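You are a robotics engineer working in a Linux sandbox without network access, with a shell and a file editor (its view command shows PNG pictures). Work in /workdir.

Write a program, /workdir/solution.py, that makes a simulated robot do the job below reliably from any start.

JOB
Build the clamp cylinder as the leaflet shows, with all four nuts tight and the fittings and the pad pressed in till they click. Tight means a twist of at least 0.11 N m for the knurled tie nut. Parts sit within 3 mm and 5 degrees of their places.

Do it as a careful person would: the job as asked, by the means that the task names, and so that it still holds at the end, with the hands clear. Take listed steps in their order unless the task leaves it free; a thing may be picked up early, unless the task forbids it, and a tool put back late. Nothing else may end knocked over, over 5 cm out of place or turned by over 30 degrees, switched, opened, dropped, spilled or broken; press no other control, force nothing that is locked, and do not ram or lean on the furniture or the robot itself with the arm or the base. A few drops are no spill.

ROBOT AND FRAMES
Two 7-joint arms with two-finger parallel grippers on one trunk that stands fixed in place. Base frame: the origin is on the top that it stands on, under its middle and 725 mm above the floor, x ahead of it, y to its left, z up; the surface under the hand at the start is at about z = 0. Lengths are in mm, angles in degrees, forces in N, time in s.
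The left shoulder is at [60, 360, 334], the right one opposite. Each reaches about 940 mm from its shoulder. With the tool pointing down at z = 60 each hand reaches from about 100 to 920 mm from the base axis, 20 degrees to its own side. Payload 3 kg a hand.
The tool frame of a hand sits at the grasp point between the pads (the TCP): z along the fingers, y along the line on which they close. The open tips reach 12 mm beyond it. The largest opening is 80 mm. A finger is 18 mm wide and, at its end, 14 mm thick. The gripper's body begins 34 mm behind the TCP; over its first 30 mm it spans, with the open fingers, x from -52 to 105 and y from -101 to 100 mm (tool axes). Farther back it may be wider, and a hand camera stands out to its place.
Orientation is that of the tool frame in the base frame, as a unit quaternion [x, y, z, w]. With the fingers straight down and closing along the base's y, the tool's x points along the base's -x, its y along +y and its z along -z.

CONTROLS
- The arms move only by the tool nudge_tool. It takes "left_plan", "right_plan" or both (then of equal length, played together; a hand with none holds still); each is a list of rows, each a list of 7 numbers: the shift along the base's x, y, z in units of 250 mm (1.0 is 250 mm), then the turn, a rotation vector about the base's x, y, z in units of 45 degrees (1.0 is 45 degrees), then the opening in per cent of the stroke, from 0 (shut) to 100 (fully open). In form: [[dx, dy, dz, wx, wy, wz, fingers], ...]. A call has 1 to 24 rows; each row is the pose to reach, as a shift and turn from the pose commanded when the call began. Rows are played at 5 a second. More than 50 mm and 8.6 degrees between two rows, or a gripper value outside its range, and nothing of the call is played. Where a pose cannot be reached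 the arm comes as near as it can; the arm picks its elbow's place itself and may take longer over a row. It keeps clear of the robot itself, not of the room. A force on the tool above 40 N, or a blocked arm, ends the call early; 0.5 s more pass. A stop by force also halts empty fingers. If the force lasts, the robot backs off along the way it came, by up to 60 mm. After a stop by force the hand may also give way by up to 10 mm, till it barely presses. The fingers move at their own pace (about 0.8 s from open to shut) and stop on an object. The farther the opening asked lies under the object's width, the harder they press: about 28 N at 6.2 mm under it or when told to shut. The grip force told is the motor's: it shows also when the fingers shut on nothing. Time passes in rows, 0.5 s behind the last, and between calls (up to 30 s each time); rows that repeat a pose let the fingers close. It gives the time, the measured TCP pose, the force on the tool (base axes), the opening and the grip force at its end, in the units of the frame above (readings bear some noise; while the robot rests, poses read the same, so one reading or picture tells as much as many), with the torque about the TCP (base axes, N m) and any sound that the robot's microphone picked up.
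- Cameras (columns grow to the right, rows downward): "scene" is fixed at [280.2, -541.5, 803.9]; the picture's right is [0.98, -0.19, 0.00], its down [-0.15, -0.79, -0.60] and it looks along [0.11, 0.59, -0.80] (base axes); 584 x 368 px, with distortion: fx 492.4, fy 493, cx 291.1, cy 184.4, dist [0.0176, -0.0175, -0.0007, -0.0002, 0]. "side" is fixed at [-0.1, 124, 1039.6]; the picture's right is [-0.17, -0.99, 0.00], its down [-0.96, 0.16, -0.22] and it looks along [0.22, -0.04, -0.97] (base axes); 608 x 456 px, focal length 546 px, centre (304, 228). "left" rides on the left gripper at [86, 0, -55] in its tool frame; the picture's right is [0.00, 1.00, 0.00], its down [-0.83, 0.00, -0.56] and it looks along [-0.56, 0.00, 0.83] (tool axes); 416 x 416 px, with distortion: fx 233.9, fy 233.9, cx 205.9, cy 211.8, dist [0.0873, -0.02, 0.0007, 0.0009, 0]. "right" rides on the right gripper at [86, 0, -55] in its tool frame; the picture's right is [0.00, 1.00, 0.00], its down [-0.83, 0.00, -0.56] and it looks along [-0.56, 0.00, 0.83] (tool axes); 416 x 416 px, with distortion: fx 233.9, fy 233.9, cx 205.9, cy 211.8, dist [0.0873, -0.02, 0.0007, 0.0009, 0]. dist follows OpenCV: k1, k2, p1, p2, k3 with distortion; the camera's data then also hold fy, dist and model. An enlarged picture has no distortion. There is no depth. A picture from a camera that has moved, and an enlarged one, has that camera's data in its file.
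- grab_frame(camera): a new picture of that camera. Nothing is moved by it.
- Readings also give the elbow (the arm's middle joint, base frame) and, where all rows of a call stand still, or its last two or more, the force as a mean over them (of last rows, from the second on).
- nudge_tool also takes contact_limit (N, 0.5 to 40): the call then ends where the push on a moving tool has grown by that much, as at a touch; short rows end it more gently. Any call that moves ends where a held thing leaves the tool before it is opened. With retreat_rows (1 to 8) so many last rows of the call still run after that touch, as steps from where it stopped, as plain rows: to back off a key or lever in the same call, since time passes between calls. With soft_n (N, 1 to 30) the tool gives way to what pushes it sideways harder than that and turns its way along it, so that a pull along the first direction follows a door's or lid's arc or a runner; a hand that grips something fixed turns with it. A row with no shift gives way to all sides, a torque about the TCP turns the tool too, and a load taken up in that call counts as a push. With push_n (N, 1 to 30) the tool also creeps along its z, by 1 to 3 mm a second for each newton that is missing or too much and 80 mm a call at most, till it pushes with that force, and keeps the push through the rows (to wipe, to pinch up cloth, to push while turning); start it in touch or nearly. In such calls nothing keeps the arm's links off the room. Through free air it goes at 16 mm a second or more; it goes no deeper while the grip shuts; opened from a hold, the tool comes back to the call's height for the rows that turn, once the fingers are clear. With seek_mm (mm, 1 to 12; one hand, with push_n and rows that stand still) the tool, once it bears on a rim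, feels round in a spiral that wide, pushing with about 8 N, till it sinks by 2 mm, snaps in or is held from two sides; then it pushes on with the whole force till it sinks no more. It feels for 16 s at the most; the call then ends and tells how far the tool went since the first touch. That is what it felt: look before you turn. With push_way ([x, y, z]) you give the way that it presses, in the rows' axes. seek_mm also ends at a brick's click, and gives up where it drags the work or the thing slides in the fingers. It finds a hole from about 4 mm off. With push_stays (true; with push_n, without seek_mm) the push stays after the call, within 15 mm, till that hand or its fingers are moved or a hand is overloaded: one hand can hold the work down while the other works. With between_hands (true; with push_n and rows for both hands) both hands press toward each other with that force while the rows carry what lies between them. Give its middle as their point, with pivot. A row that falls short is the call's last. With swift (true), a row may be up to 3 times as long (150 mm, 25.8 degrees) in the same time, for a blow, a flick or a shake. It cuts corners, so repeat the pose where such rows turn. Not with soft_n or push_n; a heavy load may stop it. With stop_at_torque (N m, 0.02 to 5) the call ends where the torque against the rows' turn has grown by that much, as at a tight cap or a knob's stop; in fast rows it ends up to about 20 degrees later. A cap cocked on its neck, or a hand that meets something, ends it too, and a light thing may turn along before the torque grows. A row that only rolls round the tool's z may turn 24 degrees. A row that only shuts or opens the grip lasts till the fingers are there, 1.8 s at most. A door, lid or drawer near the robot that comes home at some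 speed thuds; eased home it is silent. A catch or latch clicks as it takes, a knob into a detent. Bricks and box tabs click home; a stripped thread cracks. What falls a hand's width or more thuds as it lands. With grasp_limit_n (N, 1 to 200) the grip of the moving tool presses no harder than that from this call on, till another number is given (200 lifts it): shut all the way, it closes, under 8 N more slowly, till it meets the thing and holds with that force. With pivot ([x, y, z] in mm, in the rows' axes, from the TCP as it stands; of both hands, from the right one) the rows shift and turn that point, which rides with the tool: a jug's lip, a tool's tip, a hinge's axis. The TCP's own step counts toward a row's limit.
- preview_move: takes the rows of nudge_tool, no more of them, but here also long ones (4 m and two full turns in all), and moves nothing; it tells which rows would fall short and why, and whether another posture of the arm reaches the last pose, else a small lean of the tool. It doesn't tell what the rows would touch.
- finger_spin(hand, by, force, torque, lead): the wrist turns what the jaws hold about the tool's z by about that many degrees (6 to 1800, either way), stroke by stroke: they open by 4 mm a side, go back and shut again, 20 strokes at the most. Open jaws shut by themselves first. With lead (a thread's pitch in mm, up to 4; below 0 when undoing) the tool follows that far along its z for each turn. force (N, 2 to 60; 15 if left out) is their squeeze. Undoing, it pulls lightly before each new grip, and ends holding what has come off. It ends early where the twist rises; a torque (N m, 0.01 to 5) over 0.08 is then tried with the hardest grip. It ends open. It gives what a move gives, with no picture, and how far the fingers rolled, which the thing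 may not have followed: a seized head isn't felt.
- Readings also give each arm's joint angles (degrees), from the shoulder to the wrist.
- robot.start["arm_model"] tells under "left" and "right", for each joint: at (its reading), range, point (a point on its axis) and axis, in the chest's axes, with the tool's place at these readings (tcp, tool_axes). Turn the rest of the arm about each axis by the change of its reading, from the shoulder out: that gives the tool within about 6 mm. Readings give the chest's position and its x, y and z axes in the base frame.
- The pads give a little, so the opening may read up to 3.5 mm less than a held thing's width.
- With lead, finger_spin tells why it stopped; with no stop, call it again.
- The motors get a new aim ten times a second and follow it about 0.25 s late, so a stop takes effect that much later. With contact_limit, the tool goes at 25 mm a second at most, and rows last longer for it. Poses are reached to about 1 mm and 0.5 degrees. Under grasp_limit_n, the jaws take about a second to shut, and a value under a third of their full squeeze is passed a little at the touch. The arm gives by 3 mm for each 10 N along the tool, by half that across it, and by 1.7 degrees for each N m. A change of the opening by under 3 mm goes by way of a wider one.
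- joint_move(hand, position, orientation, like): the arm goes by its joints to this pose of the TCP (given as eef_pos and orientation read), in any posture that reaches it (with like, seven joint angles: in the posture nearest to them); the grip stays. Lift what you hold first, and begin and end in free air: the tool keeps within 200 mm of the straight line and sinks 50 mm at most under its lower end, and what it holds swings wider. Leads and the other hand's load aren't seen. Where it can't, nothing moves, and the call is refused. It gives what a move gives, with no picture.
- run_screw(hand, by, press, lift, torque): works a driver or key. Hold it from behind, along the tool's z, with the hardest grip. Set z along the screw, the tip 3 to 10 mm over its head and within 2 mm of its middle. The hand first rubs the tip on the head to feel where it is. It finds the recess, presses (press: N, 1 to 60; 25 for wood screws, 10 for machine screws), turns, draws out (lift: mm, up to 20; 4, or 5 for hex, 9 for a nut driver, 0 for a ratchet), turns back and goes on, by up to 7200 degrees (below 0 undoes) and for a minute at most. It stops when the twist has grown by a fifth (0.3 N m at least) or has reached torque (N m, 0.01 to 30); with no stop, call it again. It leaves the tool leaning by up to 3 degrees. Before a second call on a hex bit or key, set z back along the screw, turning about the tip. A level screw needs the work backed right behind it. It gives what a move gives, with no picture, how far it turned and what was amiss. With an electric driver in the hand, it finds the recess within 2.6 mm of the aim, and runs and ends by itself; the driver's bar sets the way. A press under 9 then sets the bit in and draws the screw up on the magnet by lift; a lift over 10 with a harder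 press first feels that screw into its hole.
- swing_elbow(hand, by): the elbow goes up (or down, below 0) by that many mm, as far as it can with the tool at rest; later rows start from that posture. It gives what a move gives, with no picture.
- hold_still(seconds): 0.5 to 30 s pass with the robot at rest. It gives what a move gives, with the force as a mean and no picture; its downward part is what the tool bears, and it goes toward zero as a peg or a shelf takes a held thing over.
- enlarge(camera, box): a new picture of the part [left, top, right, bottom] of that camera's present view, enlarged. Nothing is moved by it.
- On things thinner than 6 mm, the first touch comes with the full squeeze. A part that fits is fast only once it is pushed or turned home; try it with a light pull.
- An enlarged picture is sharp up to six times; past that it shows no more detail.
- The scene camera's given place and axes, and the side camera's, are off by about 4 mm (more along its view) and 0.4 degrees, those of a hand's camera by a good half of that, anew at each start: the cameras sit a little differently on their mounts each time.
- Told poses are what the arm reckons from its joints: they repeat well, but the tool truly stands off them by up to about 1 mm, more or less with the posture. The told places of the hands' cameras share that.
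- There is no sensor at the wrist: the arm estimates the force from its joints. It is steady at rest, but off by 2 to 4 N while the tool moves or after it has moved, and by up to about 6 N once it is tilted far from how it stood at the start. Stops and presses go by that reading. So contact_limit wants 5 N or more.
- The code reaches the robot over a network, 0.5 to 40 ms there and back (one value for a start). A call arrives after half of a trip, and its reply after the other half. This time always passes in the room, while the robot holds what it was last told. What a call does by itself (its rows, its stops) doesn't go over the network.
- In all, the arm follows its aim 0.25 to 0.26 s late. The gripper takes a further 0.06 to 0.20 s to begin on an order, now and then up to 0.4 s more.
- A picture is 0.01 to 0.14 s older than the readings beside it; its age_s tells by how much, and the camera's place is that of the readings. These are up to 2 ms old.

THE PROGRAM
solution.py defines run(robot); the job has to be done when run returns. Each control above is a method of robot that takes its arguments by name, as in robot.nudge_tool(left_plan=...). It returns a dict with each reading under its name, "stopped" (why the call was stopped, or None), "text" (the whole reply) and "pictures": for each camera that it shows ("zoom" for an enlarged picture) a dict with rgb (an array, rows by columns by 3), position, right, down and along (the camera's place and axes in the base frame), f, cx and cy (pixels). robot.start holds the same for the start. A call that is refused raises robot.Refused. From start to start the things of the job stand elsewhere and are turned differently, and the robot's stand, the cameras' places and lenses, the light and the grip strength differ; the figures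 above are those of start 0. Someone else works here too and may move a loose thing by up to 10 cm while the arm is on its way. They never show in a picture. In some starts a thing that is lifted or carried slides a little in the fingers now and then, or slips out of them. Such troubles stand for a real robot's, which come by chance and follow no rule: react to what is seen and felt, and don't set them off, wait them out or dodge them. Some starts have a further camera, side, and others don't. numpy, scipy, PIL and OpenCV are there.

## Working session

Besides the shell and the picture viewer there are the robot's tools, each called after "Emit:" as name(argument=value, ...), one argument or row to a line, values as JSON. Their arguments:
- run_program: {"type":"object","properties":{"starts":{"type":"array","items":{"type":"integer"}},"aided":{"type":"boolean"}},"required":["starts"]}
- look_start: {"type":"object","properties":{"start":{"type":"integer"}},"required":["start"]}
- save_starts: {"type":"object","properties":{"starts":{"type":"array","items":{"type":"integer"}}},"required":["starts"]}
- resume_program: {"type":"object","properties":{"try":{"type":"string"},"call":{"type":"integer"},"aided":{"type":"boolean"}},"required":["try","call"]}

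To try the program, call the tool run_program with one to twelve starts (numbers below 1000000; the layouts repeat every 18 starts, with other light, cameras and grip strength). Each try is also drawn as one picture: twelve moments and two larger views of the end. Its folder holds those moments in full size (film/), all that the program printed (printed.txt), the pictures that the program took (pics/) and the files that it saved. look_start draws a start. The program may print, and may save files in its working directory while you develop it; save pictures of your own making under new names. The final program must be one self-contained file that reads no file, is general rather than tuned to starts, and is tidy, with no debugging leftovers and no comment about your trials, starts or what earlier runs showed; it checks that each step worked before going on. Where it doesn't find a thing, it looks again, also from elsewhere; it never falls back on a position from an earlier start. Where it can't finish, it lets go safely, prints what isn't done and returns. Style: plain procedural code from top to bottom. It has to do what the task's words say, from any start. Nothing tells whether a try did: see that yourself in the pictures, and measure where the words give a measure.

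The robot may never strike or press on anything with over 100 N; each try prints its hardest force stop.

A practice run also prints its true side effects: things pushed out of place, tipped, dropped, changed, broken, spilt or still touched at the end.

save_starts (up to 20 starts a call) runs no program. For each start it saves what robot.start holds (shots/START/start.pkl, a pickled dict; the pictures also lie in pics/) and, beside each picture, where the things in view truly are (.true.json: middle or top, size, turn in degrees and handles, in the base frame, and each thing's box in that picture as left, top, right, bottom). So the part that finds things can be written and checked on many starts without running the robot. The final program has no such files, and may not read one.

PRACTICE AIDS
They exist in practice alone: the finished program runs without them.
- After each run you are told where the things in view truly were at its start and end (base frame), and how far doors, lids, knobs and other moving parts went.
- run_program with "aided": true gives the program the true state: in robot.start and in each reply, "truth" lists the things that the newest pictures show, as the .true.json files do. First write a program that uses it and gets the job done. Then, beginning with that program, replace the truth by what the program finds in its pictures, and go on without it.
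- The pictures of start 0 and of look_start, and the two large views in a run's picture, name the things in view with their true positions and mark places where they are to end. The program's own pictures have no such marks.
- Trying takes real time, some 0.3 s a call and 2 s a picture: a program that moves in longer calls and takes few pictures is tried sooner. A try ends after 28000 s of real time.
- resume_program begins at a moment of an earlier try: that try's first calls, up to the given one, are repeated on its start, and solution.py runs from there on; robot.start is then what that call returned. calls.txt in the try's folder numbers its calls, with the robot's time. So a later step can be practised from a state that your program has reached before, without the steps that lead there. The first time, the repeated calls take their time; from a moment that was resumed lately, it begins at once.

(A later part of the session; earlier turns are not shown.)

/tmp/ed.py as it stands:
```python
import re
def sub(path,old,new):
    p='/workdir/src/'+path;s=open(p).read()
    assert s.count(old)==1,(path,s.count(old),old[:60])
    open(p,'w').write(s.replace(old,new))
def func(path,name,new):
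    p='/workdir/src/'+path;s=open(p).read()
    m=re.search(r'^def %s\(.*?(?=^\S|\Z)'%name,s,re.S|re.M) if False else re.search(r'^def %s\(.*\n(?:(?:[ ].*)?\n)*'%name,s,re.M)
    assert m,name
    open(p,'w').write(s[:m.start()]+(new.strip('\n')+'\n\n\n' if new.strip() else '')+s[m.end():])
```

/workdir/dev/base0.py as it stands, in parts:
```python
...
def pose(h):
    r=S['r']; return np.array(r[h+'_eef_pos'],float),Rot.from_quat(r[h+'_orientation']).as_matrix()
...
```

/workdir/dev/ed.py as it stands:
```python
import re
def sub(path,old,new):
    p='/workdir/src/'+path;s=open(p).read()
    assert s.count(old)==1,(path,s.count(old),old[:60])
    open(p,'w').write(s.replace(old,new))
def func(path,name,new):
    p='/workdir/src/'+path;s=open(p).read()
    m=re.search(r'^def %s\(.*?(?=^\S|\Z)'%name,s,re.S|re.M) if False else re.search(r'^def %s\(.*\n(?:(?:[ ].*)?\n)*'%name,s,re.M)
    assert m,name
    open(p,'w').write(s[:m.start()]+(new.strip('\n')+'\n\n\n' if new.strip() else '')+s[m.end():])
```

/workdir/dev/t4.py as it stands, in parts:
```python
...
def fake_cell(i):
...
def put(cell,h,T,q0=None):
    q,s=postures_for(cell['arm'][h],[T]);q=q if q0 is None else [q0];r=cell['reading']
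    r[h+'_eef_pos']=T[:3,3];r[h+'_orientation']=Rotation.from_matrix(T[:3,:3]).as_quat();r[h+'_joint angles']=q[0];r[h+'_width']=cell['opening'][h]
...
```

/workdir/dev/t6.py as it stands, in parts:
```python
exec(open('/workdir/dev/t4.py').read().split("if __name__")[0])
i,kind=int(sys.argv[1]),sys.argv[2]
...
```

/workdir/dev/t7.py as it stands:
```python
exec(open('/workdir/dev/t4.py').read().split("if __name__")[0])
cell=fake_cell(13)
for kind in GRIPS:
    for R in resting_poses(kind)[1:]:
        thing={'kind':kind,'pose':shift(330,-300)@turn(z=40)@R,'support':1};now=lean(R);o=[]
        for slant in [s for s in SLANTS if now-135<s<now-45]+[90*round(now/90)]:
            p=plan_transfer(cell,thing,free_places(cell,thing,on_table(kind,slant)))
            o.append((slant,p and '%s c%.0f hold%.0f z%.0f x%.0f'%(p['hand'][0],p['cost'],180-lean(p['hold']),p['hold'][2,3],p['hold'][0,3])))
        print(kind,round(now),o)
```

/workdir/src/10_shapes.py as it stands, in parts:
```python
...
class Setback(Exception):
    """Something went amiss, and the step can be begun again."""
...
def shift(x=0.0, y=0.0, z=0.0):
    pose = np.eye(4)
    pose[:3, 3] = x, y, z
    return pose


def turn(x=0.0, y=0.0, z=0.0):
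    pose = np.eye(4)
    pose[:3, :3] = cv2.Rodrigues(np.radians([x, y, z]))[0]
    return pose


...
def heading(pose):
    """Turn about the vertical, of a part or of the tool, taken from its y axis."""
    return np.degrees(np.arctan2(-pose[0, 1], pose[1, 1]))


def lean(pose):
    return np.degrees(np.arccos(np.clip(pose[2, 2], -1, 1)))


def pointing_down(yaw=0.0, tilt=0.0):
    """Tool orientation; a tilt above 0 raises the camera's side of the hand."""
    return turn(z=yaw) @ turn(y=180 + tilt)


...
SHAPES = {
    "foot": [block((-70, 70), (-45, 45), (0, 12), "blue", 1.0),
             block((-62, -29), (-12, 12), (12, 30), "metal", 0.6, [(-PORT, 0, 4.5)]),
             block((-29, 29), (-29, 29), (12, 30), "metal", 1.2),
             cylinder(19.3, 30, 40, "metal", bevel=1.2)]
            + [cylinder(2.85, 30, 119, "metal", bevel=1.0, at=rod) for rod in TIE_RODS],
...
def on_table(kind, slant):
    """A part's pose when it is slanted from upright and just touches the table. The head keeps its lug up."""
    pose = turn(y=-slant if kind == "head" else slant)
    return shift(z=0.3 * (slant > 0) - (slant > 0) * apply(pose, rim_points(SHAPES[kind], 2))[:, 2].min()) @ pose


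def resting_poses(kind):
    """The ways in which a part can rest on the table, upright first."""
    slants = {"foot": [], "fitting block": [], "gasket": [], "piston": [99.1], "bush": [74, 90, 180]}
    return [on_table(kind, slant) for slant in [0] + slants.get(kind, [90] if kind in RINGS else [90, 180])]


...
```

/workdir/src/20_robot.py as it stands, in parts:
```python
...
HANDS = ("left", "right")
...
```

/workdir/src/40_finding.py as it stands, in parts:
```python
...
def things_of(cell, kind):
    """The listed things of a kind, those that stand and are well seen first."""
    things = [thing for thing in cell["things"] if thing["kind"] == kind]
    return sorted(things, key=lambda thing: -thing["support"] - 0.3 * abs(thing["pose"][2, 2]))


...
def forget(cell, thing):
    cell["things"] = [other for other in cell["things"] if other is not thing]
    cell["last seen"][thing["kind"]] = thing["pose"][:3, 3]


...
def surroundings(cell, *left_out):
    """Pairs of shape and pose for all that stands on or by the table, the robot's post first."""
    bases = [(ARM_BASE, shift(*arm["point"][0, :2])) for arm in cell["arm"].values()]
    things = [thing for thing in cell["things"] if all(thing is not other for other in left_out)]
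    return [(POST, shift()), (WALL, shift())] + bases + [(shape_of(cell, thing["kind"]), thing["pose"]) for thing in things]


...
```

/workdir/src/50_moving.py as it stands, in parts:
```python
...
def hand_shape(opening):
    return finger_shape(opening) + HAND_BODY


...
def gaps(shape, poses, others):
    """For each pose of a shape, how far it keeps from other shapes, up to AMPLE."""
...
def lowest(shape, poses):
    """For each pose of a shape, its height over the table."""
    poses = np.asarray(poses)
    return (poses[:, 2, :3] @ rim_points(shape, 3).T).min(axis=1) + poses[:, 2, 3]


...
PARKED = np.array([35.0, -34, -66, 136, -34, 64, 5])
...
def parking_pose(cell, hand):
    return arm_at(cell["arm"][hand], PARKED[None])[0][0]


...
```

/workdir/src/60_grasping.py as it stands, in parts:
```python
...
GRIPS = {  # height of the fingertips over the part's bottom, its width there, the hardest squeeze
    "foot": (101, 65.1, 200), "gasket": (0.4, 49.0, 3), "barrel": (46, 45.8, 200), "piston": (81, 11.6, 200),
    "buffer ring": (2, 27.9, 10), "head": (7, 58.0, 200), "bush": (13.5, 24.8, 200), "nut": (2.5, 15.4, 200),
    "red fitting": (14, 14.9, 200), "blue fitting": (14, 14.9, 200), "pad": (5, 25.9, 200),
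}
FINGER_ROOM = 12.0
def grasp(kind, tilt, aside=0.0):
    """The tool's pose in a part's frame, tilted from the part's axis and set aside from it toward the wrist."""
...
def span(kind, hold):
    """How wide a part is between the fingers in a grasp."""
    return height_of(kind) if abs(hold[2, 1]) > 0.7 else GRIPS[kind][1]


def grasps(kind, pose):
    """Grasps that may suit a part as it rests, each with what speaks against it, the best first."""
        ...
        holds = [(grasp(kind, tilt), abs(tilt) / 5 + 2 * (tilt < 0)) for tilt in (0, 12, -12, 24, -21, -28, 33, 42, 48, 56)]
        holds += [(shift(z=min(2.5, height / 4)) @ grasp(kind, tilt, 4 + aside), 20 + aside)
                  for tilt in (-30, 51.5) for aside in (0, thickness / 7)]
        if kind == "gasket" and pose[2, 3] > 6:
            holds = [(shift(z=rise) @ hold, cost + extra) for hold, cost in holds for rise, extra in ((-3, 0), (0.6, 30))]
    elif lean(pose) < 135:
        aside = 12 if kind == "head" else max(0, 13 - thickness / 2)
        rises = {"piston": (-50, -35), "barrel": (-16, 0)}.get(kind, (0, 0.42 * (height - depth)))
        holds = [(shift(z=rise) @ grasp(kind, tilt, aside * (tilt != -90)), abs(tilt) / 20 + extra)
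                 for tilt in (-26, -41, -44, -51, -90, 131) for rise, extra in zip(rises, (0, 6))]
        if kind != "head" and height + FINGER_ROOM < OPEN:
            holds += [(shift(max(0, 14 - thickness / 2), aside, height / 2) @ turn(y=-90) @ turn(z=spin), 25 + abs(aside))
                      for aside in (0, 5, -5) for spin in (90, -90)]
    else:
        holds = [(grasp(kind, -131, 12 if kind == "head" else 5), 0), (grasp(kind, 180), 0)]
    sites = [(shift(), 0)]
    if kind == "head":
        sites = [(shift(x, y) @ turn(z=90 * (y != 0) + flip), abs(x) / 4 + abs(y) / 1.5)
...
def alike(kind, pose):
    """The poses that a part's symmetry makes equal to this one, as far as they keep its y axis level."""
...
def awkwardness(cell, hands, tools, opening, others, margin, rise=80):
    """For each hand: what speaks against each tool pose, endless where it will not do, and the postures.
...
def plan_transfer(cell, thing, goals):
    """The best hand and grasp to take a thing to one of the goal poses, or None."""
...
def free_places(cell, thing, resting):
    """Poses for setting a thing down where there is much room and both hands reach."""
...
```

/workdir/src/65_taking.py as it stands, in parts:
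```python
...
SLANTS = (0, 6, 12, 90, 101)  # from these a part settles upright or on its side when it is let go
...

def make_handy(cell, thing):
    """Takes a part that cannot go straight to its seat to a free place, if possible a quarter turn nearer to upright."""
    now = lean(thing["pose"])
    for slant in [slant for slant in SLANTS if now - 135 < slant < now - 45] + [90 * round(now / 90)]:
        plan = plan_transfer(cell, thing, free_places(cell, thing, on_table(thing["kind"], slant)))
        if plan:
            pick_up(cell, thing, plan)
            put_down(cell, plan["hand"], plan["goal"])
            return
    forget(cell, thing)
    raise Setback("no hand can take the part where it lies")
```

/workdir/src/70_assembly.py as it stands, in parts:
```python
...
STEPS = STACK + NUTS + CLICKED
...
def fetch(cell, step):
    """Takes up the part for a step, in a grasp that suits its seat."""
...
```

```bash
cd /workdir && ls src && cat src/62_searching.py && cat dev/t4.py dev/d0.py && cat mk.sh lg.sh ev.sh
```

```text
10_shapes.py
20_robot.py
25_arm.py
30_vision.py
40_finding.py
50_moving.py
60_grasping.py
62_searching.py
65_taking.py
70_assembly.py
# ---------------------------------------------------------------- searching

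LOOKOUTS = [("left", 470, 300, 390, 0, 34), ("right", 470, -200, 390, 0, 34), ("right", 560, -20, 380, 0, 12),
            ("right", 330, -30, 260, 0, 25), ("left", 370, 470, 330, 0, 25), ("right", 520, -330, 330, -30, 5),
            ("left", 330, 170, 260, -40, 10), ("right", 380, -150, 240, 60, 5)]


def look_over(cell, spot):
    """Takes the better placed hand to where its camera looks down on a spot, and returns that hand."""
    tools = [shift(*spot[:2], 190) @ pointing_down(yaw, 30) @ shift(-35) for yaw in range(0, 360, 15)]
    choices = []
    for hand, (cost, postures) in awkwardness(cell, HANDS, tools, OPEN, surroundings(cell), 10, 0).items():
        cost += abs(postures - joints(cell, hand)).max(axis=1) / 20 + 10 * is_parked(cell, hand)
        choices.append((cost.min(), hand, cost.argmin()))
    cost, hand, index = min(choices)
    if np.isinf(cost):
        raise Setback("no hand can look there")
    take_over(cell, hand)
    travel(cell, hand, tools[index])
    return hand


def go_to_lookout(cell, lookout):
    hand, x, y, z, yaw, tilt = lookout
    if length(tool_pose(cell, other_hand(hand))[:2, 3] - [x, y]) < 450 or cell["built"]:
        take_over(cell, hand)
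    travel(cell, hand, shift(x, y, z) @ pointing_down(yaw, tilt))
    return hand


def search(cell, found, wanted=None):
    """Looks where the wanted kind was last seen, over the whole table and all round the foot, till found() holds."""
    stations = [(look_over, cell["last seen"][wanted])] if wanted in cell["last seen"] else []
    stations += [(go_to_lookout, lookout) for lookout in LOOKOUTS]
    stations += [(look_over, spot) for foot in things_of(cell, "foot")
                 for spot in apply(foot["pose"], [(0, 90, 0), (120, 0, 0), (0, -90, 0), (-120, 0, 0)])]
    for go, station in stations:
        if found():
            return True
        try:
            scan(cell, go(cell, station), wanted=wanted)
        except Setback:
            continue
    return found()


def find(cell, kind):
    """The best seen thing of a kind. If none is listed, it is searched for till one is seen clearly."""
    if not things_of(cell, kind):
        search(cell, lambda: any(thing["support"] > CLEARLY_SEEN for thing in things_of(cell, kind)), kind)
    if not things_of(cell, kind):
        raise NotDone(f"the {kind} is nowhere to be seen")
    return things_of(cell, kind)[0]


exec(open('/workdir/dev/d0.py').read())
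def fake_cell(i):
    d=pickle.load(open(f'/workdir/shots/{i%18}/start.pkl','rb'))
    cell={"reading":dict(d),"heard":"","lens":d["pictures"],"arm":{h:read_arm(d,h) for h in HANDS},"mount":dict.fromkeys(HANDS,CAMERA),"opening":dict.fromkeys(HANDS,OPEN),"held":dict.fromkeys(HANDS),"table colour":{},"things":[],"built":[],"unreached":[],"last seen":{}}
    for k,P,t in true_things(i):
        if k=='leaflet': P=P@turn(z=90)@shift(-96.5)@LEAFLET_SLOPE
        if t['tilt']>45 and k!='leaflet': P=shift(*t['centre'][:2])@turn(z=LY)@shift(-15.5)@resting_poses(k)[1]
        if k!='gasket rest': cell['things'].append({'kind':k,'pose':P,'support':.7})
        if k=='gasket': cell['things'].append({'kind':'gasket rest','pose':shift(z=-12)@P@turn(z=90),'support':.7})
    return cell
LY=144
def put(cell,h,T,q0=None):
    q,s=postures_for(cell['arm'][h],[T]);q=q if q0 is None else [q0];r=cell['reading']
    r[h+'_eef_pos']=T[:3,3];r[h+'_orientation']=Rotation.from_matrix(T[:3,:3]).as_quat();r[h+'_joint angles']=q[0];r[h+'_width']=cell['opening'][h]
def travel(cell,h,goal,q0=None):
    if is_at(cell,h,goal): return ''
    t=time.time();p=route(cell,h,goal);put(cell,h,goal,q0)
    if p is None: print('    NO ROUTE',h,goal[:3,3]);return 'X'
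    return '%d/%d(%.1fs)'%(len(p),max(q[2,3] for q in p),time.time()-t)
if __name__=='__main__':
  for i in ([int(a) for a in sys.argv[1:]] or range(18)):
    cell=fake_cell(i);print('layout',i,things_of(cell,'foot')[0]['pose'][:2,3]);out=[];T0=time.time()
    for h,x,y,z,a,b in LOOKOUTS[:2]: put(cell,h,shift(x,y,z)@pointing_down(a,b))
    foot=things_of(cell,'foot')[0]
    if not is_workable(cell,foot['pose']):
        for n,P in enumerate(itertools.islice(better_places(cell,foot),15)):
            if is_workable(cell,P):
                pl=plan_transfer(cell,foot,[P]);print('    FOOT',n,step_between(foot['pose'],P),pl and (pl['hand'],pl['cost'],round(np.degrees(np.arcsin(pl['hold'][2,0])))),round(time.time()-T0))
                if pl: foot['pose']=P;break
    print('    check %.0fs'%(time.time()-T0))
    for step in STACK+NUTS+CLICKED:
        k=step['kind'];foot=things_of(cell,'foot')[0]
        if not things_of(cell,k): out.append(k+' none');cell['built'].append(dict(step));continue
        thing=things_of(cell,k)[0];t=time.time()
        goals=alike(k,foot['pose']@shift(*step['at'][:2],step['let go']))
        plan=plan_transfer(cell,thing,goals)
        if plan is None:
            p2=plan_transfer(cell,thing,free_places(cell,thing,shift() if lean(thing['pose'])<45 else resting_poses(k)[1]))
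            print('   ',k,thing['pose'][:2,3],'RELAY',p2 and (p2['hand'],round(p2['cost']),p2['goal'][:2,3]))
            if p2: thing['pose']=p2['goal'];plan=plan_transfer(cell,thing,goals)
        if plan is None: print('   ',k,'NO PLAN');cell['built'].append(dict(step));continue
        h=plan['hand'];hold=plan['hold'];dt=time.time()-t
        take_over(cell,h);cell['opening'][h]=GRIPS[k][1]+FINGER_ROOM
        r1=travel(cell,h,shift(z=80)@plan['start']@hold);cell['opening'][h]=GRIPS[k][1];put(cell,h,shift(z=30)@plan['start']@hold);forget(cell,thing)
        cell['held'][h]={'kind':k,'pose':inverse(hold)}
        r2=travel(cell,h,shift(z=step['entry']-step['let go']+50)@plan['goal']@hold);cell['held'][h]=None
        cell['built'].append(dict(step))
        T=plan['goal']@hold;put(cell,h,shift(z=max(35,150-T[2,3]))@T)
        tilt=round(np.degrees(np.arcsin(hold[2,0])))
        out.append('%s %s%s c%.0f'%(k[:4],h[0].upper(),tilt or '',plan['cost'])+(' %.1fs %s %s'%(dt,r1,r2) if len(sys.argv)==2 else ''))
        if k=='nut':
            cell['built'][-1]['at']=step['at']-[0,0,6]
            try: q=plan_turning(cell,cell['built'][-1]);out.append('(%s%d %d)'%(q['hand'][0].upper(),round(180-lean(q['axis'])),q['half']))
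            except TypeError: out.append('(NOTURN)')
    print('   ',', '.join(out),'%.0fs'%(time.time()-T0),flush=True)
import sys;sys.path.insert(0,'/workdir');sys.path.insert(0,'/workdir/dev')
import glob,pickle,time
exec(''.join(open(f).read() for f in sorted(glob.glob('/workdir/src/*.py'))))
from lay import truth
np.set_printoptions(precision=2,suppress=True,linewidth=200)
NAMES={'cylinder foot':'foot','barrel gasket':'gasket','cylinder barrel':'barrel','piston':'piston','buffer ring':'buffer ring','cylinder head':'head','rod bush':'bush','knurled tie nut':'nut','red air fitting':'red fitting','blue air fitting':'blue fitting','pressure pad':'pad','cylinder leaflet':'leaflet','fitting block':'fitting block','gasket rest':'gasket rest'}
def true_things(i):
    out=[]
    for t in truth(i%18):
        k=NAMES[t['name']];P=shift(*t['centre'][:2],t['foot_top_z'][0])@turn(z=t['yaw'])
        if k=='head': P=P@shift(-16.5)
        out.append((k,P,t))
    return out
def load(path):
    L=pickle.load(open(path,'rb'))
    for v in L: v['rgb']=(v['rgb'] if v['rgb'].ndim==3 else cv2.imdecode(v['rgb'],1))
    return L
def fl(v): return dict(v,rgb=v['rgb'].astype(np.float32))
def draw(im,view,edges,c=(255,0,255),s=1):
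    for p in project(view,edges[:,:3]):
        cv2.circle(im,(int((p[0]+.5)*s),int((p[1]+.5)*s)),1 if s>1 else 0,c,-1)
def save(tiles,cols,path='/tmp/m.png'):
    tiles=[np.clip(t,0,255).astype(np.uint8) for t in tiles];tiles+=[tiles[0]*0]*(-len(tiles)%cols)
    cv2.imwrite(path,np.vstack([np.hstack(tiles[k:k+cols]) for k in range(0,len(tiles),cols)])[...,::-1])
S18=[0,1,2,3,4,8,9,11,13,14,16,17]
#!/bin/bash
# mk.sh [extra files]: solution.py = src + extras
cd /workdir; cat src/*.py "$@" > solution.py; python3 -c "import ast;ast.parse(open('/workdir/solution.py').read())"; wc -l solution.py
#!/bin/bash
# lg.sh run from to [pattern to drop]
awk -v a=$2 -v b=$3 '$1+0>=a && $1+0<=b' runs/$1/printed.txt | grep -vE "route|fit locate|${4:-zzzz}" | sed -E 's/\[ *-?[0-9]+( +-?[0-9]+){6}\]//; s/array//; s/\(0\.0s\)//; s/the force on the tool changed by as much.*/CONTACT/; s/contact_limit/cl/; s/ \((left|right) hand\)//' | tr -s ' ' | cut -c1-170
#!/bin/bash
# ev.sh run: steps and events
for d in runs/$1*; do echo "== $d"; grep -E "=====|!!|Not done|could not|not parked" $d/printed.txt | awk '/=====/{printf "%d:%s ",$1,substr($4,1,4);next} {printf "\n   %s\n",substr($0,1,130)}' | grep -v '^$' | head -${2:-14}; done
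```

```bash
cd /workdir && time timeout 550 python3 dev/t7.py
```

```text
barrel 90 [(0, 'r c32 hold51 z59 x-4'), (6, 'r c31 hold51 z59 x-4'), (12, 'r c31 hold51 z59 x-4'), (90, 'l c29 hold90 z55 x-5')]
piston 99 [(0, None), (6, None), (12, None), (90, 'l c30 hold90 z55 x-5')]
buffer ring 90 [(0, None), (6, None), (12, None), (90, 'l c26 hold90 z11 x-5')]
head 90 [(0, None), (6, None), (12, None), (90, 'r c20 hold131 z2 x16')]
head 180 [(90, None), (101, None), (180, 'l c17 hold180 z-0 x-0')]
bush 74 [(0, None), (6, None), (12, None), (90, None)]
bush 90 [(0, None), (6, None), (12, None), (90, None)]
bush 180 [(90, None), (101, 'r c26 hold131 z4 x-9'), (180, 'l c17 hold180 z2 x0')]
nut 90 [(0, None), (6, None), (12, None), (90, 'l c32 hold90 z16 x-5')]
red fitting 90 [(0, None), (6, None), (12, None), (90, None)]
red fitting 180 [(90, None), (101, 'r c27 hold131 z13 x-9'), (180, 'l c18 hold180 z11 x0')]
blue fitting 90 [(0, None), (6, None), (12, None), (90, None)]
blue fitting 180 [(90, None), (101, 'r c27 hold131 z13 x-9'), (180, 'l c18 hold180 z11 x0')]
pad 90 [(0, None), (6, None), (12, None), (90, None)]
pad 180 [(90, None), (101, 'r c26 hold131 z-0 x-9'), (180, 'l c17 hold180 z-2 x0')]
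real	0m26.886s
user	0m26.525s
sys	0m0.196s
```

```bash
cd /workdir && cat dev/t6.py && cat > /tmp/a.py <<'E'
exec(open('/workdir/dev/t4.py').read().split("if __name__")[0])
cell=fake_cell(13)
for kind in ('red fitting','nut','pad','bush','buffer ring','piston','head'):
  for R in resting_poses(kind)[1:]:
    if lean(R)>150: continue
    thing={'kind':kind,'pose':shift(330,-300)@turn(z=40)@R,'support':1}
    print(kind,round(lean(R)),R[:3,3])
    starts=np.array(alike(kind,thing['pose']))
    for hold,c in grasps(kind,thing['pose'])[:14]:
        sh=hand_shape(span(kind,hold)+FINGER_ROOM)
        T=starts@hold
        a=awkwardness(cell,HANDS,T,span(kind,hold)+FINGER_ROOM,surroundings(cell),2.5)
        print('  hold %.0f'%np.degrees(np.arctan2(hold[2,0],-hold[2,2])),hold[:3,3],'c%.0f'%c,'low',lowest(sh,T),'fing',lowest(sh[:8],T),[round(min(v[0].min(),99)) for v in a.values()],
          'place',[round(max(lowest(sh,[on_table(kind,s)@hold])[0],-99),1) for s in (0,6,12)])
E
python3 /tmp/a.py
```

```text
exec(open('/workdir/dev/t4.py').read().split("if __name__")[0])
i,kind=int(sys.argv[1]),sys.argv[2]
cell=fake_cell(i)
done=[s['kind'] for s in STEPS[:[s['kind'] for s in STEPS].index(kind)]]
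cell['things']=[t for t in cell['things'] if t['kind'] not in done]
th=things_of(cell,kind)[0];others=surroundings(cell,th);shape=hand_shape(GRIPS[kind][1]+FINGER_ROOM)
print([(t['kind'],t['pose'][:2,3].round()) for t in cell['things'] if length(t['pose'][:2,3]-th['pose'][:2,3])<200])
rows=[]
for hold,c in grasps(kind,th['pose']):
    T=np.array([p@hold for p in alike(kind,th['pose'])])
    free=gaps(shape,T,others);low=lowest(shape,T);lee=gaps(shape,T,guarded_zones(cell))
    for h in HANDS:
        q,sp=postures_for(cell['arm'][h],T);room=room_for_arm(cell,h,q,others);pk=parked_arm(cell,other_hand(h));r2=np.minimum(room_for_arm(cell,h,q,pk),gaps(shape,T,pk))
        for k in range(len(T)):
            if free[k]>0 and low[k]>0 and sp[k]>-5 and room[k]>-25 and r2[k]>-25: rows.append((-lee[k],'%s site %s tilt %3.0f yaw %4.0f free %2.0f lee %2.0f spare %2.0f room %3.0f parked %3.0f %s'%(h[0],hold[:2,3].round(),np.degrees(np.arcsin(T[k][2,0])),heading(T[k]),free[k],lee[k],sp[k],room[k],r2[k],q[k].astype(int))))
print(len(rows));print('\n'.join(r[1] for r in sorted(rows)[:int(sys.argv[3])]))
red fitting 90 [0.   0.   7.65]
  hold -26 [-7.74  0.   27.38] c1 low [-162.49  -13.81] fing [-23.55   3.38] [99, 99] place [np.float64(14.0), np.float64(15.3), np.float64(16.5)]
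  hold -41 [-8.83  0.   27.32] c2 low [-216.64    3.23] fing [-30.38   3.23] [99, 99] place [np.float64(-5.8), np.float64(7.5), np.float64(15.8)]
  hold -44 [-9.02  0.   27.23] c2 low [-225.79    3.28] fing [-31.49   3.28] [99, 99] place [np.float64(-11.8), np.float64(1.3), np.float64(14.4)]
  hold -51 [-9.44  0.   26.92] c3 low [-244.66    3.5 ] fing [-33.72   3.5 ] [99, 99] place [np.float64(-25.5), np.float64(-12.9), np.float64(-0.1)]
  hold -90 [-5.  0. 23.] c4 low [-272.05    1.65] fing [-30.35   1.65] [99, 99] place [np.float64(-85.0), np.float64(-78.4), np.float64(-71.0)]
  hold 131 [ 9.32  0.   12.72] c7 low [   3.42 -239.63] fing [  3.42 -33.14] [99, 99] place [-99, -99, -99]
  hold -26 [-7.74  0.   34.52] c7 low [-162.49  -13.81] fing [-23.55   3.38] [99, 99] place [np.float64(21.1), np.float64(22.4), np.float64(23.5)]
  hold -41 [-8.83  0.   34.46] c8 low [-216.64    3.23] fing [-30.38   3.23] [99, 99] place [np.float64(1.3), np.float64(14.6), np.float64(22.8)]
  hold -44 [-9.02  0.   34.37] c8 low [-225.79    3.28] fing [-31.49   3.28] [99, 99] place [np.float64(-4.7), np.float64(8.4), np.float64(21.4)]
  hold -51 [-9.44  0.   34.06] c9 low [-244.66    3.5 ] fing [-33.72   3.5 ] [99, 99] place [np.float64(-18.4), np.float64(-5.8), np.float64(6.9)]
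  hold -90 [-5.    0.   30.14] c10 low [-272.05    1.65] fing [-30.35   1.65] [99, 99] place [np.float64(-77.9), np.float64(-71.3), np.float64(-64.0)]
  hold 131 [ 9.32  0.   19.86] c13 low [   3.42 -239.63] fing [  3.42 -33.14] [99, 99] place [-99, -99, -99]
  hold 135 [ 6.55  0.   15.5 ] c25 low [   3.2 -273.6] fing [  3.2 -31.9] [99, 99] place [np.float64(-85.5), np.float64(-96.3), -99]
  hold 135 [ 6.55  0.   15.5 ] c25 low [   3.2 -273.6] fing [  3.2 -31.9] [99, 99] place [np.float64(-85.5), np.float64(-96.3), -99]
nut 90 [0.   0.   7.55]
  hold -26 [-7.49  0.   15.88] c1 low [-162.34  -14.16  -14.16 -162.34] fing [-23.4    3.03   3.03 -23.4 ] [99, 99] place [np.float64(2.5), np.float64(4.1), np.float64(5.9)]
  hold -41 [-8.58  0.   15.82] c2 low [-216.49    2.88    2.88 -216.49] fing [-30.23   2.88   2.88 -30.23] [99, 99] place [np.float64(-17.3), np.float64(-3.8), np.float64(5.1)]
  hold -44 [-8.77  0.   15.73] c2 low [-225.64    2.93    2.93 -225.64] fing [-31.34   2.93   2.93 -31.34] [99, 99] place [np.float64(-23.3), np.float64(-9.9), np.float64(3.7)]
  hold -51 [-9.19  0.   15.42] c3 low [-244.51    3.15    3.15 -244.51] fing [-33.57   3.15   3.15 -33.57] [99, 99] place [np.float64(-37.0), np.float64(-24.1), np.float64(-10.7)]
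  hold -90 [-5.   0.  11.5] c4 low [-272.15    1.55    1.55 -272.15] fing [-30.45   1.55   1.55 -30.45] [99, 99] place [np.float64(-96.5), np.float64(-89.6), np.float64(-81.6)]
  hold 131 [ 9.07  0.   -4.28] c7 low [   3.07 -239.48 -239.48    3.07] fing [  3.07 -32.99 -32.99   3.07] [99, 99] place [-99, -99, -99]
  hold -26 [-7.49  0.   20.71] c7 low [-162.34  -14.16  -14.16 -162.34] fing [-23.4    3.03   3.03 -23.4 ] [99, 99] place [np.float64(7.3), np.float64(8.9), np.float64(10.6)]
  hold -41 [-8.58  0.   20.65] c8 low [-216.49    2.88    2.88 -216.49] fing [-30.23   2.88   2.88 -30.23] [99, 99] place [np.float64(-12.5), np.float64(1.1), np.float64(9.8)]
  hold -44 [-8.77  0.   20.56] c8 low [-225.64    2.93    2.93 -225.64] fing [-31.34   2.93   2.93 -31.34] [99, 99] place [np.float64(-18.5), np.float64(-5.1), np.float64(8.5)]
  hold -51 [-9.19  0.   20.25] c9 low [-244.51    3.15    3.15 -244.51] fing [-33.57   3.15   3.15 -33.57] [99, 99] place [np.float64(-32.2), np.float64(-19.3), np.float64(-6.0)]
  hold -90 [-5.    0.   16.33] c10 low [-272.15    1.55    1.55 -272.15] fing [-30.45   1.55   1.55 -30.45] [12, 99] place [np.float64(-91.7), np.float64(-84.8), np.float64(-76.9)]
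  hold 131 [9.07 0.   0.55] c13 low [   3.07 -239.48 -239.48    3.07] fing [  3.07 -32.99 -32.99   3.07] [99, 99] place [-99, -99, -99]
  hold 135 [6.3 0.  7. ] c25 low [   2.85 -273.45 -273.45    2.85] fing [  2.85 -31.75 -31.75   2.85] [99, 99] place [np.float64(-94.0), -99, -99]
  hold 135 [6.3 0.  7. ] c25 low [   2.85 -273.45 -273.45    2.85] fing [  2.85 -31.75 -31.75   2.85] [99, 99] place [np.float64(-94.0), -99, -99]
pad 90 [ 0.    0.   12.55]
  hold -26 [-2.24  0.   18.38] c1 low [-152.09  -14.41] fing [-13.15   2.78] [99, 99] place [np.float64(5.0), np.float64(6.3), np.float64(8.0)]
  hold -41 [-3.33  0.   18.32] c2 low [-206.24    2.63] fing [-19.98   2.63] [99, 99] place [np.float64(-14.8), np.float64(-1.5), np.float64(7.3)]
  hold -44 [-3.52  0.   18.23] c2 low [-215.39    2.68] fing [-21.09   2.68] [99, 99] place [np.float64(-20.8), np.float64(-7.7), np.float64(5.9)]
  hold -51 [-3.94  0.   17.92] c3 low [-234.26    2.9 ] fing [-23.32   2.9 ] [99, 99] place [np.float64(-34.5), np.float64(-21.9), np.float64(-8.6)]
  hold -90 [-5.  0. 14.] c4 low [-267.15    6.55] fing [-25.45   6.55] [99, 99] place [np.float64(-94.0), np.float64(-86.9), np.float64(-78.3)]
  hold 131 [ 3.82  0.   -0.28] c7 low [   2.82 -229.23] fing [  2.82 -22.74] [99, 99] place [-99, -99, -99]
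  hold -26 [-2.24  0.   23.84] c7 low [-152.09  -14.41] fing [-13.15   2.78] [99, 99] place [np.float64(10.4), np.float64(11.8), np.float64(13.3)]
  hold -41 [-3.33  0.   23.78] c8 low [-206.24    2.63] fing [-19.98   2.63] [99, 99] place [np.float64(-9.3), np.float64(3.9), np.float64(12.6)]
  hold -44 [-3.52  0.   23.69] c8 low [-215.39    2.68] fing [-21.09   2.68] [99, 99] place [np.float64(-15.4), np.float64(-2.3), np.float64(11.2)]
  hold -51 [-3.94  0.   23.38] c9 low [-234.26    2.9 ] fing [-23.32   2.9 ] [99, 99] place [np.float64(-29.1), np.float64(-16.5), np.float64(-3.3)]
  hold -90 [-5.    0.   19.46] c10 low [-267.15    6.55] fing [-25.45   6.55] [99, 99] place [np.float64(-88.5), np.float64(-81.4), np.float64(-73.0)]
  hold 131 [3.82 0.   5.18] c13 low [   2.82 -229.23] fing [  2.82 -22.74] [99, 99] place [-99, -99, -99]
  hold 135 [1.05 0.   9.  ] c25 low [   2.6 -263.2] fing [  2.6 -21.5] [99, 99] place [np.float64(-92.0), -99, -99]
  hold 135 [1.05 0.   9.  ] c25 low [   2.6 -263.2] fing [  2.6 -21.5] [99, 99] place [np.float64(-92.0), -99, -99]
bush 74 [0.   0.   8.54]
  hold -26 [-2.79  0.   26.88] c1 low [-107.51    5.33] fing [-2.31  5.33] [99, 99] place [np.float64(13.5), np.float64(14.9), np.float64(16.1)]
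  hold -41 [-3.88  0.   26.82] c2 low [-146.21    6.08] fing [-10.81   6.08] [99, 99] place [np.float64(-6.3), np.float64(7.0), np.float64(15.3)]
  hold -44 [-4.07  0.   26.73] c2 low [-158.2    6.3] fing [-12.33   6.3 ] [99, 99] place [np.float64(-12.3), np.float64(0.8), np.float64(14.0)]
  hold -51 [-4.49  0.   26.42] c3 low [-184.3     6.88] fing [-15.61   6.88] [99, 99] place [np.float64(-26.0), np.float64(-13.4), np.float64(-0.5)]
  hold -90 [-5.   0.  22.5] c4 low [-266.99    6.77] fing [-24.54   6.77] [99, 99] place [np.float64(-85.5), np.float64(-78.4), np.float64(-70.4)]
  hold 131 [4.37 0.   3.72] c7 low [  -8.05 -263.34] fing [  1.07 -28.77] [99, 99] place [-99, -99, -99]
  hold -26 [-2.79  0.   30.45] c7 low [-106.52    6.31] fing [-1.33  6.31] [99, 99] place [np.float64(17.1), np.float64(18.4), np.float64(19.6)]
  hold -41 [-3.88  0.   30.39] c8 low [-145.23    7.06] fing [-9.82  7.06] [99, 99] place [np.float64(-2.7), np.float64(10.5), np.float64(18.8)]
  hold -44 [-4.07  0.   30.3 ] c8 low [-157.22    7.28] fing [-11.35   7.28] [99, 99] place [np.float64(-8.8), np.float64(4.4), np.float64(17.4)]
  hold -51 [-4.49  0.   29.99] c9 low [-183.32    7.87] fing [-14.62   7.87] [99, 99] place [np.float64(-22.5), np.float64(-9.8), np.float64(3.0)]
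  hold -90 [-5.    0.   26.07] c10 low [-266.01    7.75] fing [-23.56   7.75] [99, 99] place [np.float64(-81.9), np.float64(-74.8), np.float64(-66.9)]
  hold 131 [4.37 0.   7.29] c13 low [  -7.07 -262.35] fing [  2.05 -27.79] [99, 99] place [-99, -99, -99]
  hold 135 [ 1.6  0.  11. ] c25 low [  -5.87 -266.89] fing [ -5.87 -32.99] [99, 99] place [np.float64(-90.0), -99, -99]
  hold 135 [ 1.6  0.  11. ] c25 low [  -5.87 -266.89] fing [ -5.87 -32.99] [99, 99] place [np.float64(-90.0), -99, -99]
bush 90 [ 0.   0.  12.4]
  hold -26 [-2.79  0.   26.88] c1 low [-152.79  -14.01] fing [-13.85   3.18] [99, 99] place [np.float64(13.5), np.float64(14.9), np.float64(16.1)]
  hold -41 [-3.88  0.   26.82] c2 low [-206.94    3.03] fing [-20.68   3.03] [99, 99] place [np.float64(-6.3), np.float64(7.0), np.float64(15.3)]
  hold -44 [-4.07  0.   26.73] c2 low [-216.09    3.08] fing [-21.79   3.08] [99, 99] place [np.float64(-12.3), np.float64(0.8), np.float64(14.0)]
  hold -51 [-4.49  0.   26.42] c3 low [-234.96    3.3 ] fing [-24.02   3.3 ] [99, 99] place [np.float64(-26.0), np.float64(-13.4), np.float64(-0.5)]
  hold -90 [-5.   0.  22.5] c4 low [-267.3    6.4] fing [-25.6   6.4] [99, 99] place [np.float64(-85.5), np.float64(-78.4), np.float64(-70.4)]
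  hold 131 [4.37 0.   3.72] c7 low [   3.22 -229.93] fing [  3.22 -23.44] [99, 99] place [-99, -99, -99]
  hold -26 [-2.79  0.   30.45] c7 low [-152.79  -14.01] fing [-13.85   3.18] [99, 99] place [np.float64(17.1), np.float64(18.4), np.float64(19.6)]
  hold -41 [-3.88  0.   30.39] c8 low [-206.94    3.03] fing [-20.68   3.03] [99, 99] place [np.float64(-2.7), np.float64(10.5), np.float64(18.8)]
  hold -44 [-4.07  0.   30.3 ] c8 low [-216.09    3.08] fing [-21.79   3.08] [99, 99] place [np.float64(-8.8), np.float64(4.4), np.float64(17.4)]
  hold -51 [-4.49  0.   29.99] c9 low [-234.96    3.3 ] fing [-24.02   3.3 ] [99, 99] place [np.float64(-22.5), np.float64(-9.8), np.float64(3.0)]
  hold -90 [-5.    0.   26.07] c10 low [-267.3    6.4] fing [-25.6   6.4] [99, 99] place [np.float64(-81.9), np.float64(-74.8), np.float64(-66.9)]
  hold 131 [4.37 0.   7.29] c13 low [   3.22 -229.93] fing [  3.22 -23.44] [99, 99] place [-99, -99, -99]
  hold 135 [ 1.6  0.  11. ] c25 low [   3.  -263.9] fing [  3.  -22.2] [99, 99] place [np.float64(-90.0), -99, -99]
  hold 135 [ 1.6  0.  11. ] c25 low [   3.  -263.9] fing [  3.  -22.2] [99, 99] place [np.float64(-90.0), -99, -99]
buffer ring 90 [ 0.    0.   13.95]
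  hold -26 [-2.19  0.   15.38] c1 low [-150.64  -13.06  -13.06 -150.64] fing [-11.7    4.13   4.13 -11.7 ] [99, 99] place [np.float64(2.0), np.float64(3.9), np.float64(5.7)]
  hold -41 [-3.28  0.   15.32] c2 low [-204.79    3.98    3.98 -204.79] fing [-18.53   3.98   3.98 -18.53] [99, 99] place [np.float64(-17.8), np.float64(-4.0), np.float64(5.0)]
  hold -44 [-3.47  0.   15.23] c2 low [-213.94    4.03    4.03 -213.94] fing [-19.64   4.03   4.03 -19.64] [99, 99] place [np.float64(-23.8), np.float64(-10.2), np.float64(3.6)]
  hold -51 [-3.89  0.   14.92] c3 low [-232.81    4.25    4.25 -232.81] fing [-21.87   4.25   4.25 -21.87] [99, 99] place [np.float64(-37.5), np.float64(-24.3), np.float64(-10.9)]
  hold -90 [-5.  0. 11.] c4 low [-265.75    7.95    7.95 -265.75] fing [-24.05   7.95   7.95 -24.05] [12, 99] place [np.float64(-97.0), np.float64(-89.3), np.float64(-80.6)]
  hold 131 [ 3.77  0.   -8.28] c7 low [   4.17 -227.78 -227.78    4.17] fing [  4.17 -21.29 -21.29   4.17] [99, 99] place [-99, -99, -99]
  hold -26 [-2.19  0.   18.74] c7 low [-150.64  -13.06  -13.06 -150.64] fing [-11.7    4.13   4.13 -11.7 ] [99, 99] place [np.float64(5.3), np.float64(7.2), np.float64(9.0)]
  hold -41 [-3.28  0.   18.68] c8 low [-204.79    3.98    3.98 -204.79] fing [-18.53   3.98   3.98 -18.53] [99, 99] place [np.float64(-14.4), np.float64(-0.6), np.float64(8.3)]
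  hold -44 [-3.47  0.   18.59] c8 low [-213.94    4.03    4.03 -213.94] fing [-19.64   4.03   4.03 -19.64] [99, 99] place [np.float64(-20.5), np.float64(-6.8), np.float64(6.9)]
  hold -51 [-3.89  0.   18.28] c9 low [-232.81    4.25    4.25 -232.81] fing [-21.87   4.25   4.25 -21.87] [99, 99] place [np.float64(-34.2), np.float64(-21.0), np.float64(-7.6)]
  hold -90 [-5.    0.   14.36] c10 low [-265.75    7.95    7.95 -265.75] fing [-24.05   7.95   7.95 -24.05] [10, 99] place [np.float64(-93.6), np.float64(-85.9), np.float64(-77.3)]
  hold 131 [ 3.77  0.   -4.92] c13 low [   4.17 -227.78 -227.78    4.17] fing [  4.17 -21.29 -21.29   4.17] [99, 99] place [-99, -99, -99]
  hold 135 [0.05 0.   5.  ] c25 low [   3.  -260.8 -260.8    3. ] fing [  3.  -19.1 -19.1   3. ] [99, 99] place [np.float64(-96.0), -99, -99]
  hold 135 [0.05 0.   5.  ] c25 low [   3.  -260.8 -260.8    3. ] fing [  3.  -19.1 -19.1   3. ] [99, 99] place [np.float64(-96.0), -99, -99]
piston 99 [ 0.    0.   21.26]
  hold -41 [-10.48   0.    44.32] c2 low [-236.8     1.59] fing [-27.83  11.99] [99, 99] place [np.float64(11.2), np.float64(26.0), np.float64(35.8)]
  hold -44 [-10.67   0.    44.23] c2 low [-243.99    5.04] fing [-28.67  11.94] [99, 99] place [np.float64(5.2), np.float64(19.8), np.float64(34.4)]
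  hold -51 [-11.09   0.    43.92] c3 low [-258.05   11.95] fing [-30.23  11.95] [99, 99] place [np.float64(-8.5), np.float64(5.6), np.float64(19.9)]
  hold -90 [-5.  0. 40.] c4 low [-268.64    7.74] fing [-24.17   7.74] [99, 99] place [np.float64(-68.0), np.float64(-60.1), np.float64(-51.3)]
  hold 131 [10.97  0.   31.72] c7 low [  13.51 -206.63] fing [ 13.51 -23.44] [99, 99] place [-99, -99, -99]
  hold -41 [-10.48   0.    59.32] c8 low [-239.17   -0.79] fing [-30.21   9.62] [99, 99] place [np.float64(26.2), np.float64(40.9), np.float64(50.4)]
  hold -44 [-10.67   0.    59.23] c8 low [-246.36    2.66] fing [-31.04   9.57] [99, 99] place [np.float64(20.2), np.float64(34.7), np.float64(49.1)]
  hold -51 [-11.09   0.    58.92] c9 low [-260.43    9.58] fing [-32.6    9.58] [99, 99] place [np.float64(6.5), np.float64(20.5), np.float64(34.6)]
  hold -90 [-5.  0. 55.] c10 low [-271.01    5.37] fing [-26.55   5.37] [12, 15] place [np.float64(-53.0), np.float64(-45.2), np.float64(-36.7)]
  hold 131 [10.97  0.   46.72] c13 low [  11.14 -209.  ] fing [ 11.14 -25.81] [99, 99] place [-99, -99, -99]
head 90 [ 0.  0. 29.]
  hold -26 [-14.19   0.    20.38] c1 low [-147.59] fing [-8.65] [99, 99] place [np.float64(7.0), np.float64(5.9), np.float64(-6.2)]
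  hold -26 [14.19 -0.   20.38] c1 low [13.99] fing [31.18] [99, 99] place [np.float64(7.0), np.float64(10.7), np.float64(14.2)]
  hold -41 [-15.28   0.    20.32] c2 low [-201.74] fing [-15.48] [99, 99] place [np.float64(-12.8), np.float64(-24.3), np.float64(-35.5)]
  hold -41 [15.28 -0.   20.32] c2 low [31.03] fing [31.03] [99, 99] place [np.float64(-12.8), np.float64(2.8), np.float64(13.5)]
  hold -44 [-15.47   0.    20.23] c2 low [-210.89] fing [-16.59] [99, 99] place [np.float64(-18.8), np.float64(-30.1), np.float64(-41.1)]
  hold -44 [15.47 -0.   20.23] c2 low [31.08] fing [31.08] [99, 99] place [np.float64(-18.8), np.float64(-3.4), np.float64(12.1)]
  hold -51 [-15.89   0.    19.92] c3 low [-229.76] fing [-18.82] [99, 99] place [np.float64(-32.5), np.float64(-43.2), np.float64(-53.4)]
  hold -51 [15.89 -0.   19.92] c3 low [31.3] fing [31.3] [99, 99] place [np.float64(-32.5), np.float64(-17.6), np.float64(-2.4)]
  hold -90 [-5.  0. 16.] c4 low [-250.7] fing [-9.] [99, 99] place [np.float64(-92.0), np.float64(-98.7), -99]
  hold -26 [ 1.81  0.   20.38] c5 low [-131.59] fing [7.35] [99, 99] place [np.float64(7.0), np.float64(7.6), np.float64(-2.8)]
  hold -26 [30.19 -0.   20.38] c5 low [29.99] fing [47.18] [99, 99] place [np.float64(7.0), np.float64(12.3), np.float64(17.6)]
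  hold -26 [-30.19   0.    20.38] c5 low [-163.59] fing [-24.65] [99, 99] place [np.float64(7.0), np.float64(4.3), np.float64(-9.5)]
  hold -26 [-1.81 -0.   20.38] c5 low [-2.01] fing [15.18] [99, 99] place [np.float64(7.0), np.float64(9.0), np.float64(10.9)]
  hold -41 [ 0.72  0.   20.32] c6 low [-185.74] fing [0.52] [99, 99] place [np.float64(-12.8), np.float64(-22.6), np.float64(-32.2)]
```

```bash
cd /workdir && cat > /tmp/e.py <<'E'
exec(open('/workdir/dev/ed.py').read())
sub('60_grasping.py','''grasp(kind, tilt, aside * (tilt != -90)), abs(tilt) / 20 + extra)
                 for tilt in (-26, -41, -44, -51, -90, 131) for''','''grasp(kind, tilt, aside * (abs(tilt) != 90)), abs(tilt) / 20 + extra)
                 for tilt in (-26, -41, -44, -51, -70, 70, -90, 90, 110, 131) for''')
func('65_taking.py','make_handy','''
def can_be_stood_up(cell, thing, poses):
    """For each pose of a part on its side, whether a hand gets at it from its top end."""
    kind, others = thing["kind"], surroundings(cell, thing)
    tools = [shift(*pose[:2, 3], 25) @ pointing_down(heading(pose), 48) for pose in poses]
    costs = awkwardness(cell, HANDS, tools, GRIPS[kind][1] + FINGER_ROOM, others, 10)
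    return np.min([cost for cost, _ in costs.values()], axis=0) < 45


def make_handy(cell, thing):
    """Takes a part that cannot go straight to its seat to a free place, if possible a quarter turn nearer to upright."""
    now = lean(thing["pose"])
    for slant in [slant for slant in SLANTS if now - 135 < slant < now - 45] + [round(now)]:
        places = free_places(cell, thing, on_table(thing["kind"], slant))
        if 45 < slant < 135:
            places = list(itertools.compress(places, can_be_stood_up(cell, thing, places))) or places
        plan = plan_transfer(cell, thing, places)
        if plan:
            pick_up(cell, thing, plan)
            put_down(cell, plan["hand"], plan["goal"])
            return
    forget(cell, thing)
    raise Setback("no hand can take the part where it lies")
''')
E
python3 /tmp/e.py
cat > dev/t7.py <<'E'
exec(open('/workdir/dev/t4.py').read().split("if __name__")[0])
rng=np.random.default_rng(int(sys.argv[1]))
trace=[]
def pick_up(cell,thing,plan): cell['cur']=thing;trace.append('%s%.0f/c%.0f'%(plan['hand'][0],np.degrees(np.arctan2(plan['hold'][2,0],-plan['hold'][2,2])),plan['cost']))
def put_down(cell,hand,goal):
    t=cell['cur'];R=min(resting_poses(t['kind']),key=lambda R:abs(lean(R)-lean(goal)))
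    t['pose']=shift(*goal[:2,3])@turn(z=heading(goal))@R;trace.append('->%.0f'%lean(goal))
def find(cell,kind):
    if not things_of(cell,kind): raise Setback('lost')
    return things_of(cell,kind)[0]
for n,step in enumerate(STEPS):
    kind=step['kind']
    if len(sys.argv)>2 and kind not in sys.argv[2:] or n in(7,8,9): continue
    for R in resting_poses(kind)[1:]:
      for rep in range(2):
        lay=int(rng.integers(18));cell=fake_cell(lay);cell['built']=[dict(s) for s in STEPS[:n]]
        at=things_of(cell,kind)[0]['pose'][:2,3]
        cell['things']=[t for t in cell['things'] if t['kind'] not in [s['kind'] for s in STEPS[:n+1]]]
        for h in HANDS: put(cell,h,parking_pose(cell,h),PARKED)
        while 1:
            P=shift(*at+rng.normal(0,60,2))@turn(z=rng.uniform(0,360))@R
            if gaps(SHAPES[kind],[P],surroundings(cell))[0]>0: break
        cell['things'].append({'kind':kind,'pose':P,'support':1});trace.clear();t=time.time()
        try: fetch(cell,step);res='ok'
        except Setback as e: res='FAIL'
        print(kind,round(lean(R)),'L%d'%lay,P[:2,3].round(),'h%.0f'%heading(P),'gap%.0f'%gaps(SHAPES[kind],[P],surroundings(cell,*things_of(cell,kind)))[0],res,' '.join(trace),'%.0fs'%(time.time()-t),flush=True)
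E
time timeout 570 python3 dev/t7.py 1
```

```text
barrel 90 L8 [253. -90.] h163 gap30 ok l-41/c22 ->0 r-0/c17 4s
barrel 90 L9 [401. 127.] h73 gap22 ok l-51/c38 ->6 r-0/c17 5s
piston 99 L9 [252. 288.] h175 gap22 FAIL  2s
piston 99 L4 [246. -91.] h58 gap30 ok r-44/c23 ->0 r-0/c19 4s
buffer ring 90 L5 [425. 440.] h-136 gap30 ok r-44/c24 ->12 r-0/c18 7s
buffer ring 90 L17 [ 35. 640.] h-30 gap30 ok l-41/c21 ->12 r-0/c16 6s
head 90 L7 [ 312. -350.] h22 gap30 ok l131/c23 ->90 l-26/c37 ->0 l24/c22 17s
head 90 L0 [ 250. -216.] h-147 gap30 ok r-26/c23 ->0 r-0/c20 7s
head 180 L14 [ 56. 104.] h-176 gap28 ok r-131/c31 ->90 l-26/c27 ->0 l33/c25 8s
head 180 L4 [ 347. -317.] h-65 gap30 ok r-131/c34 ->90 l-26/c30 ->0 r12/c24 8s
bush 74 L1 [ 287. -367.] h-71 gap30 ok r-26/c21 ->0 r-0/c19 3s
bush 74 L12 [ 449. -167.] h-52 gap30 ok r-26/c20 ->0 l24/c27 3s
bush 90 L12 [ 478. -295.] h99 gap30 ok r-41/c20 ->6 l24/c27 5s
bush 90 L15 [ 513. -101.] h-101 gap30 ok l-90/c31 ->90 l-41/c21 ->6 r-0/c21 10s
bush 180 L7 [ 177. -244.] h-130 gap30 ok l-131/c20 ->101 l-51/c27 ->12 l24/c27 8s
bush 180 L15 [ 556. -216.] h54 gap30 ok r-131/c17 ->101 r-44/c30 ->6 r-0/c21 6s
nut 90 L0 [ 330. -232.] h-148 gap30 ok r-44/c29 ->12 l-0/c21 7s
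nut 90 L8 [352.  -1.] h-29 gap30 ok r-41/c28 ->6 r-0/c16 5s
red fitting 90 L17 [558. 102.] h88 gap30 ok l-44/c29 ->6 r42/c32 6s
red fitting 90 L14 [114. 101.] h-61 gap30 FAIL  3s
red fitting 180 L5 [ 411. -212.] h135 gap5 ok r-131/c51 ->101 l-44/c23 ->6 r42/c25 6s
red fitting 180 L1 [305. -99.] h64 gap30 ok l-131/c17 ->101 l-41/c29 ->0 l42/c26 4s
blue fitting 90 L10 [ 259. -381.] h152 gap30 FAIL  4s
blue fitting 90 L7 [206. 153.] h137 gap14 ok r-90/c49 ->90 r-41/c25 ->0 l-0/c19 6s
blue fitting 180 L0 [362. -87.] h-48 gap4 ok l-131/c33 ->101 r-41/c40 ->0 l-0/c20 4s
blue fitting 180 L13 [439.  37.] h123 gap30 ok r-131/c16 ->101 r-41/c28 ->0 l-0/c19 4s
pad 90 L17 [396. 412.] h88 gap29 ok l-70/c25 ->90 l-41/c25 ->6 r-0/c17 8s
pad 90 L9 [322. 121.] h93 gap30 ok r-41/c28 ->6 l-0/c17 3s
pad 180 L16 [384. 215.] h135 gap30 ok r-131/c17 ->101 l-41/c26 ->6 l-0/c18 4s
pad 180 L13 [242. 235.] h164 gap30 ok r-131/c17 ->101 r-41/c28 ->6 l-0/c18 6s
real	2m49.313s
user	2m46.857s
sys	0m0.534s
```

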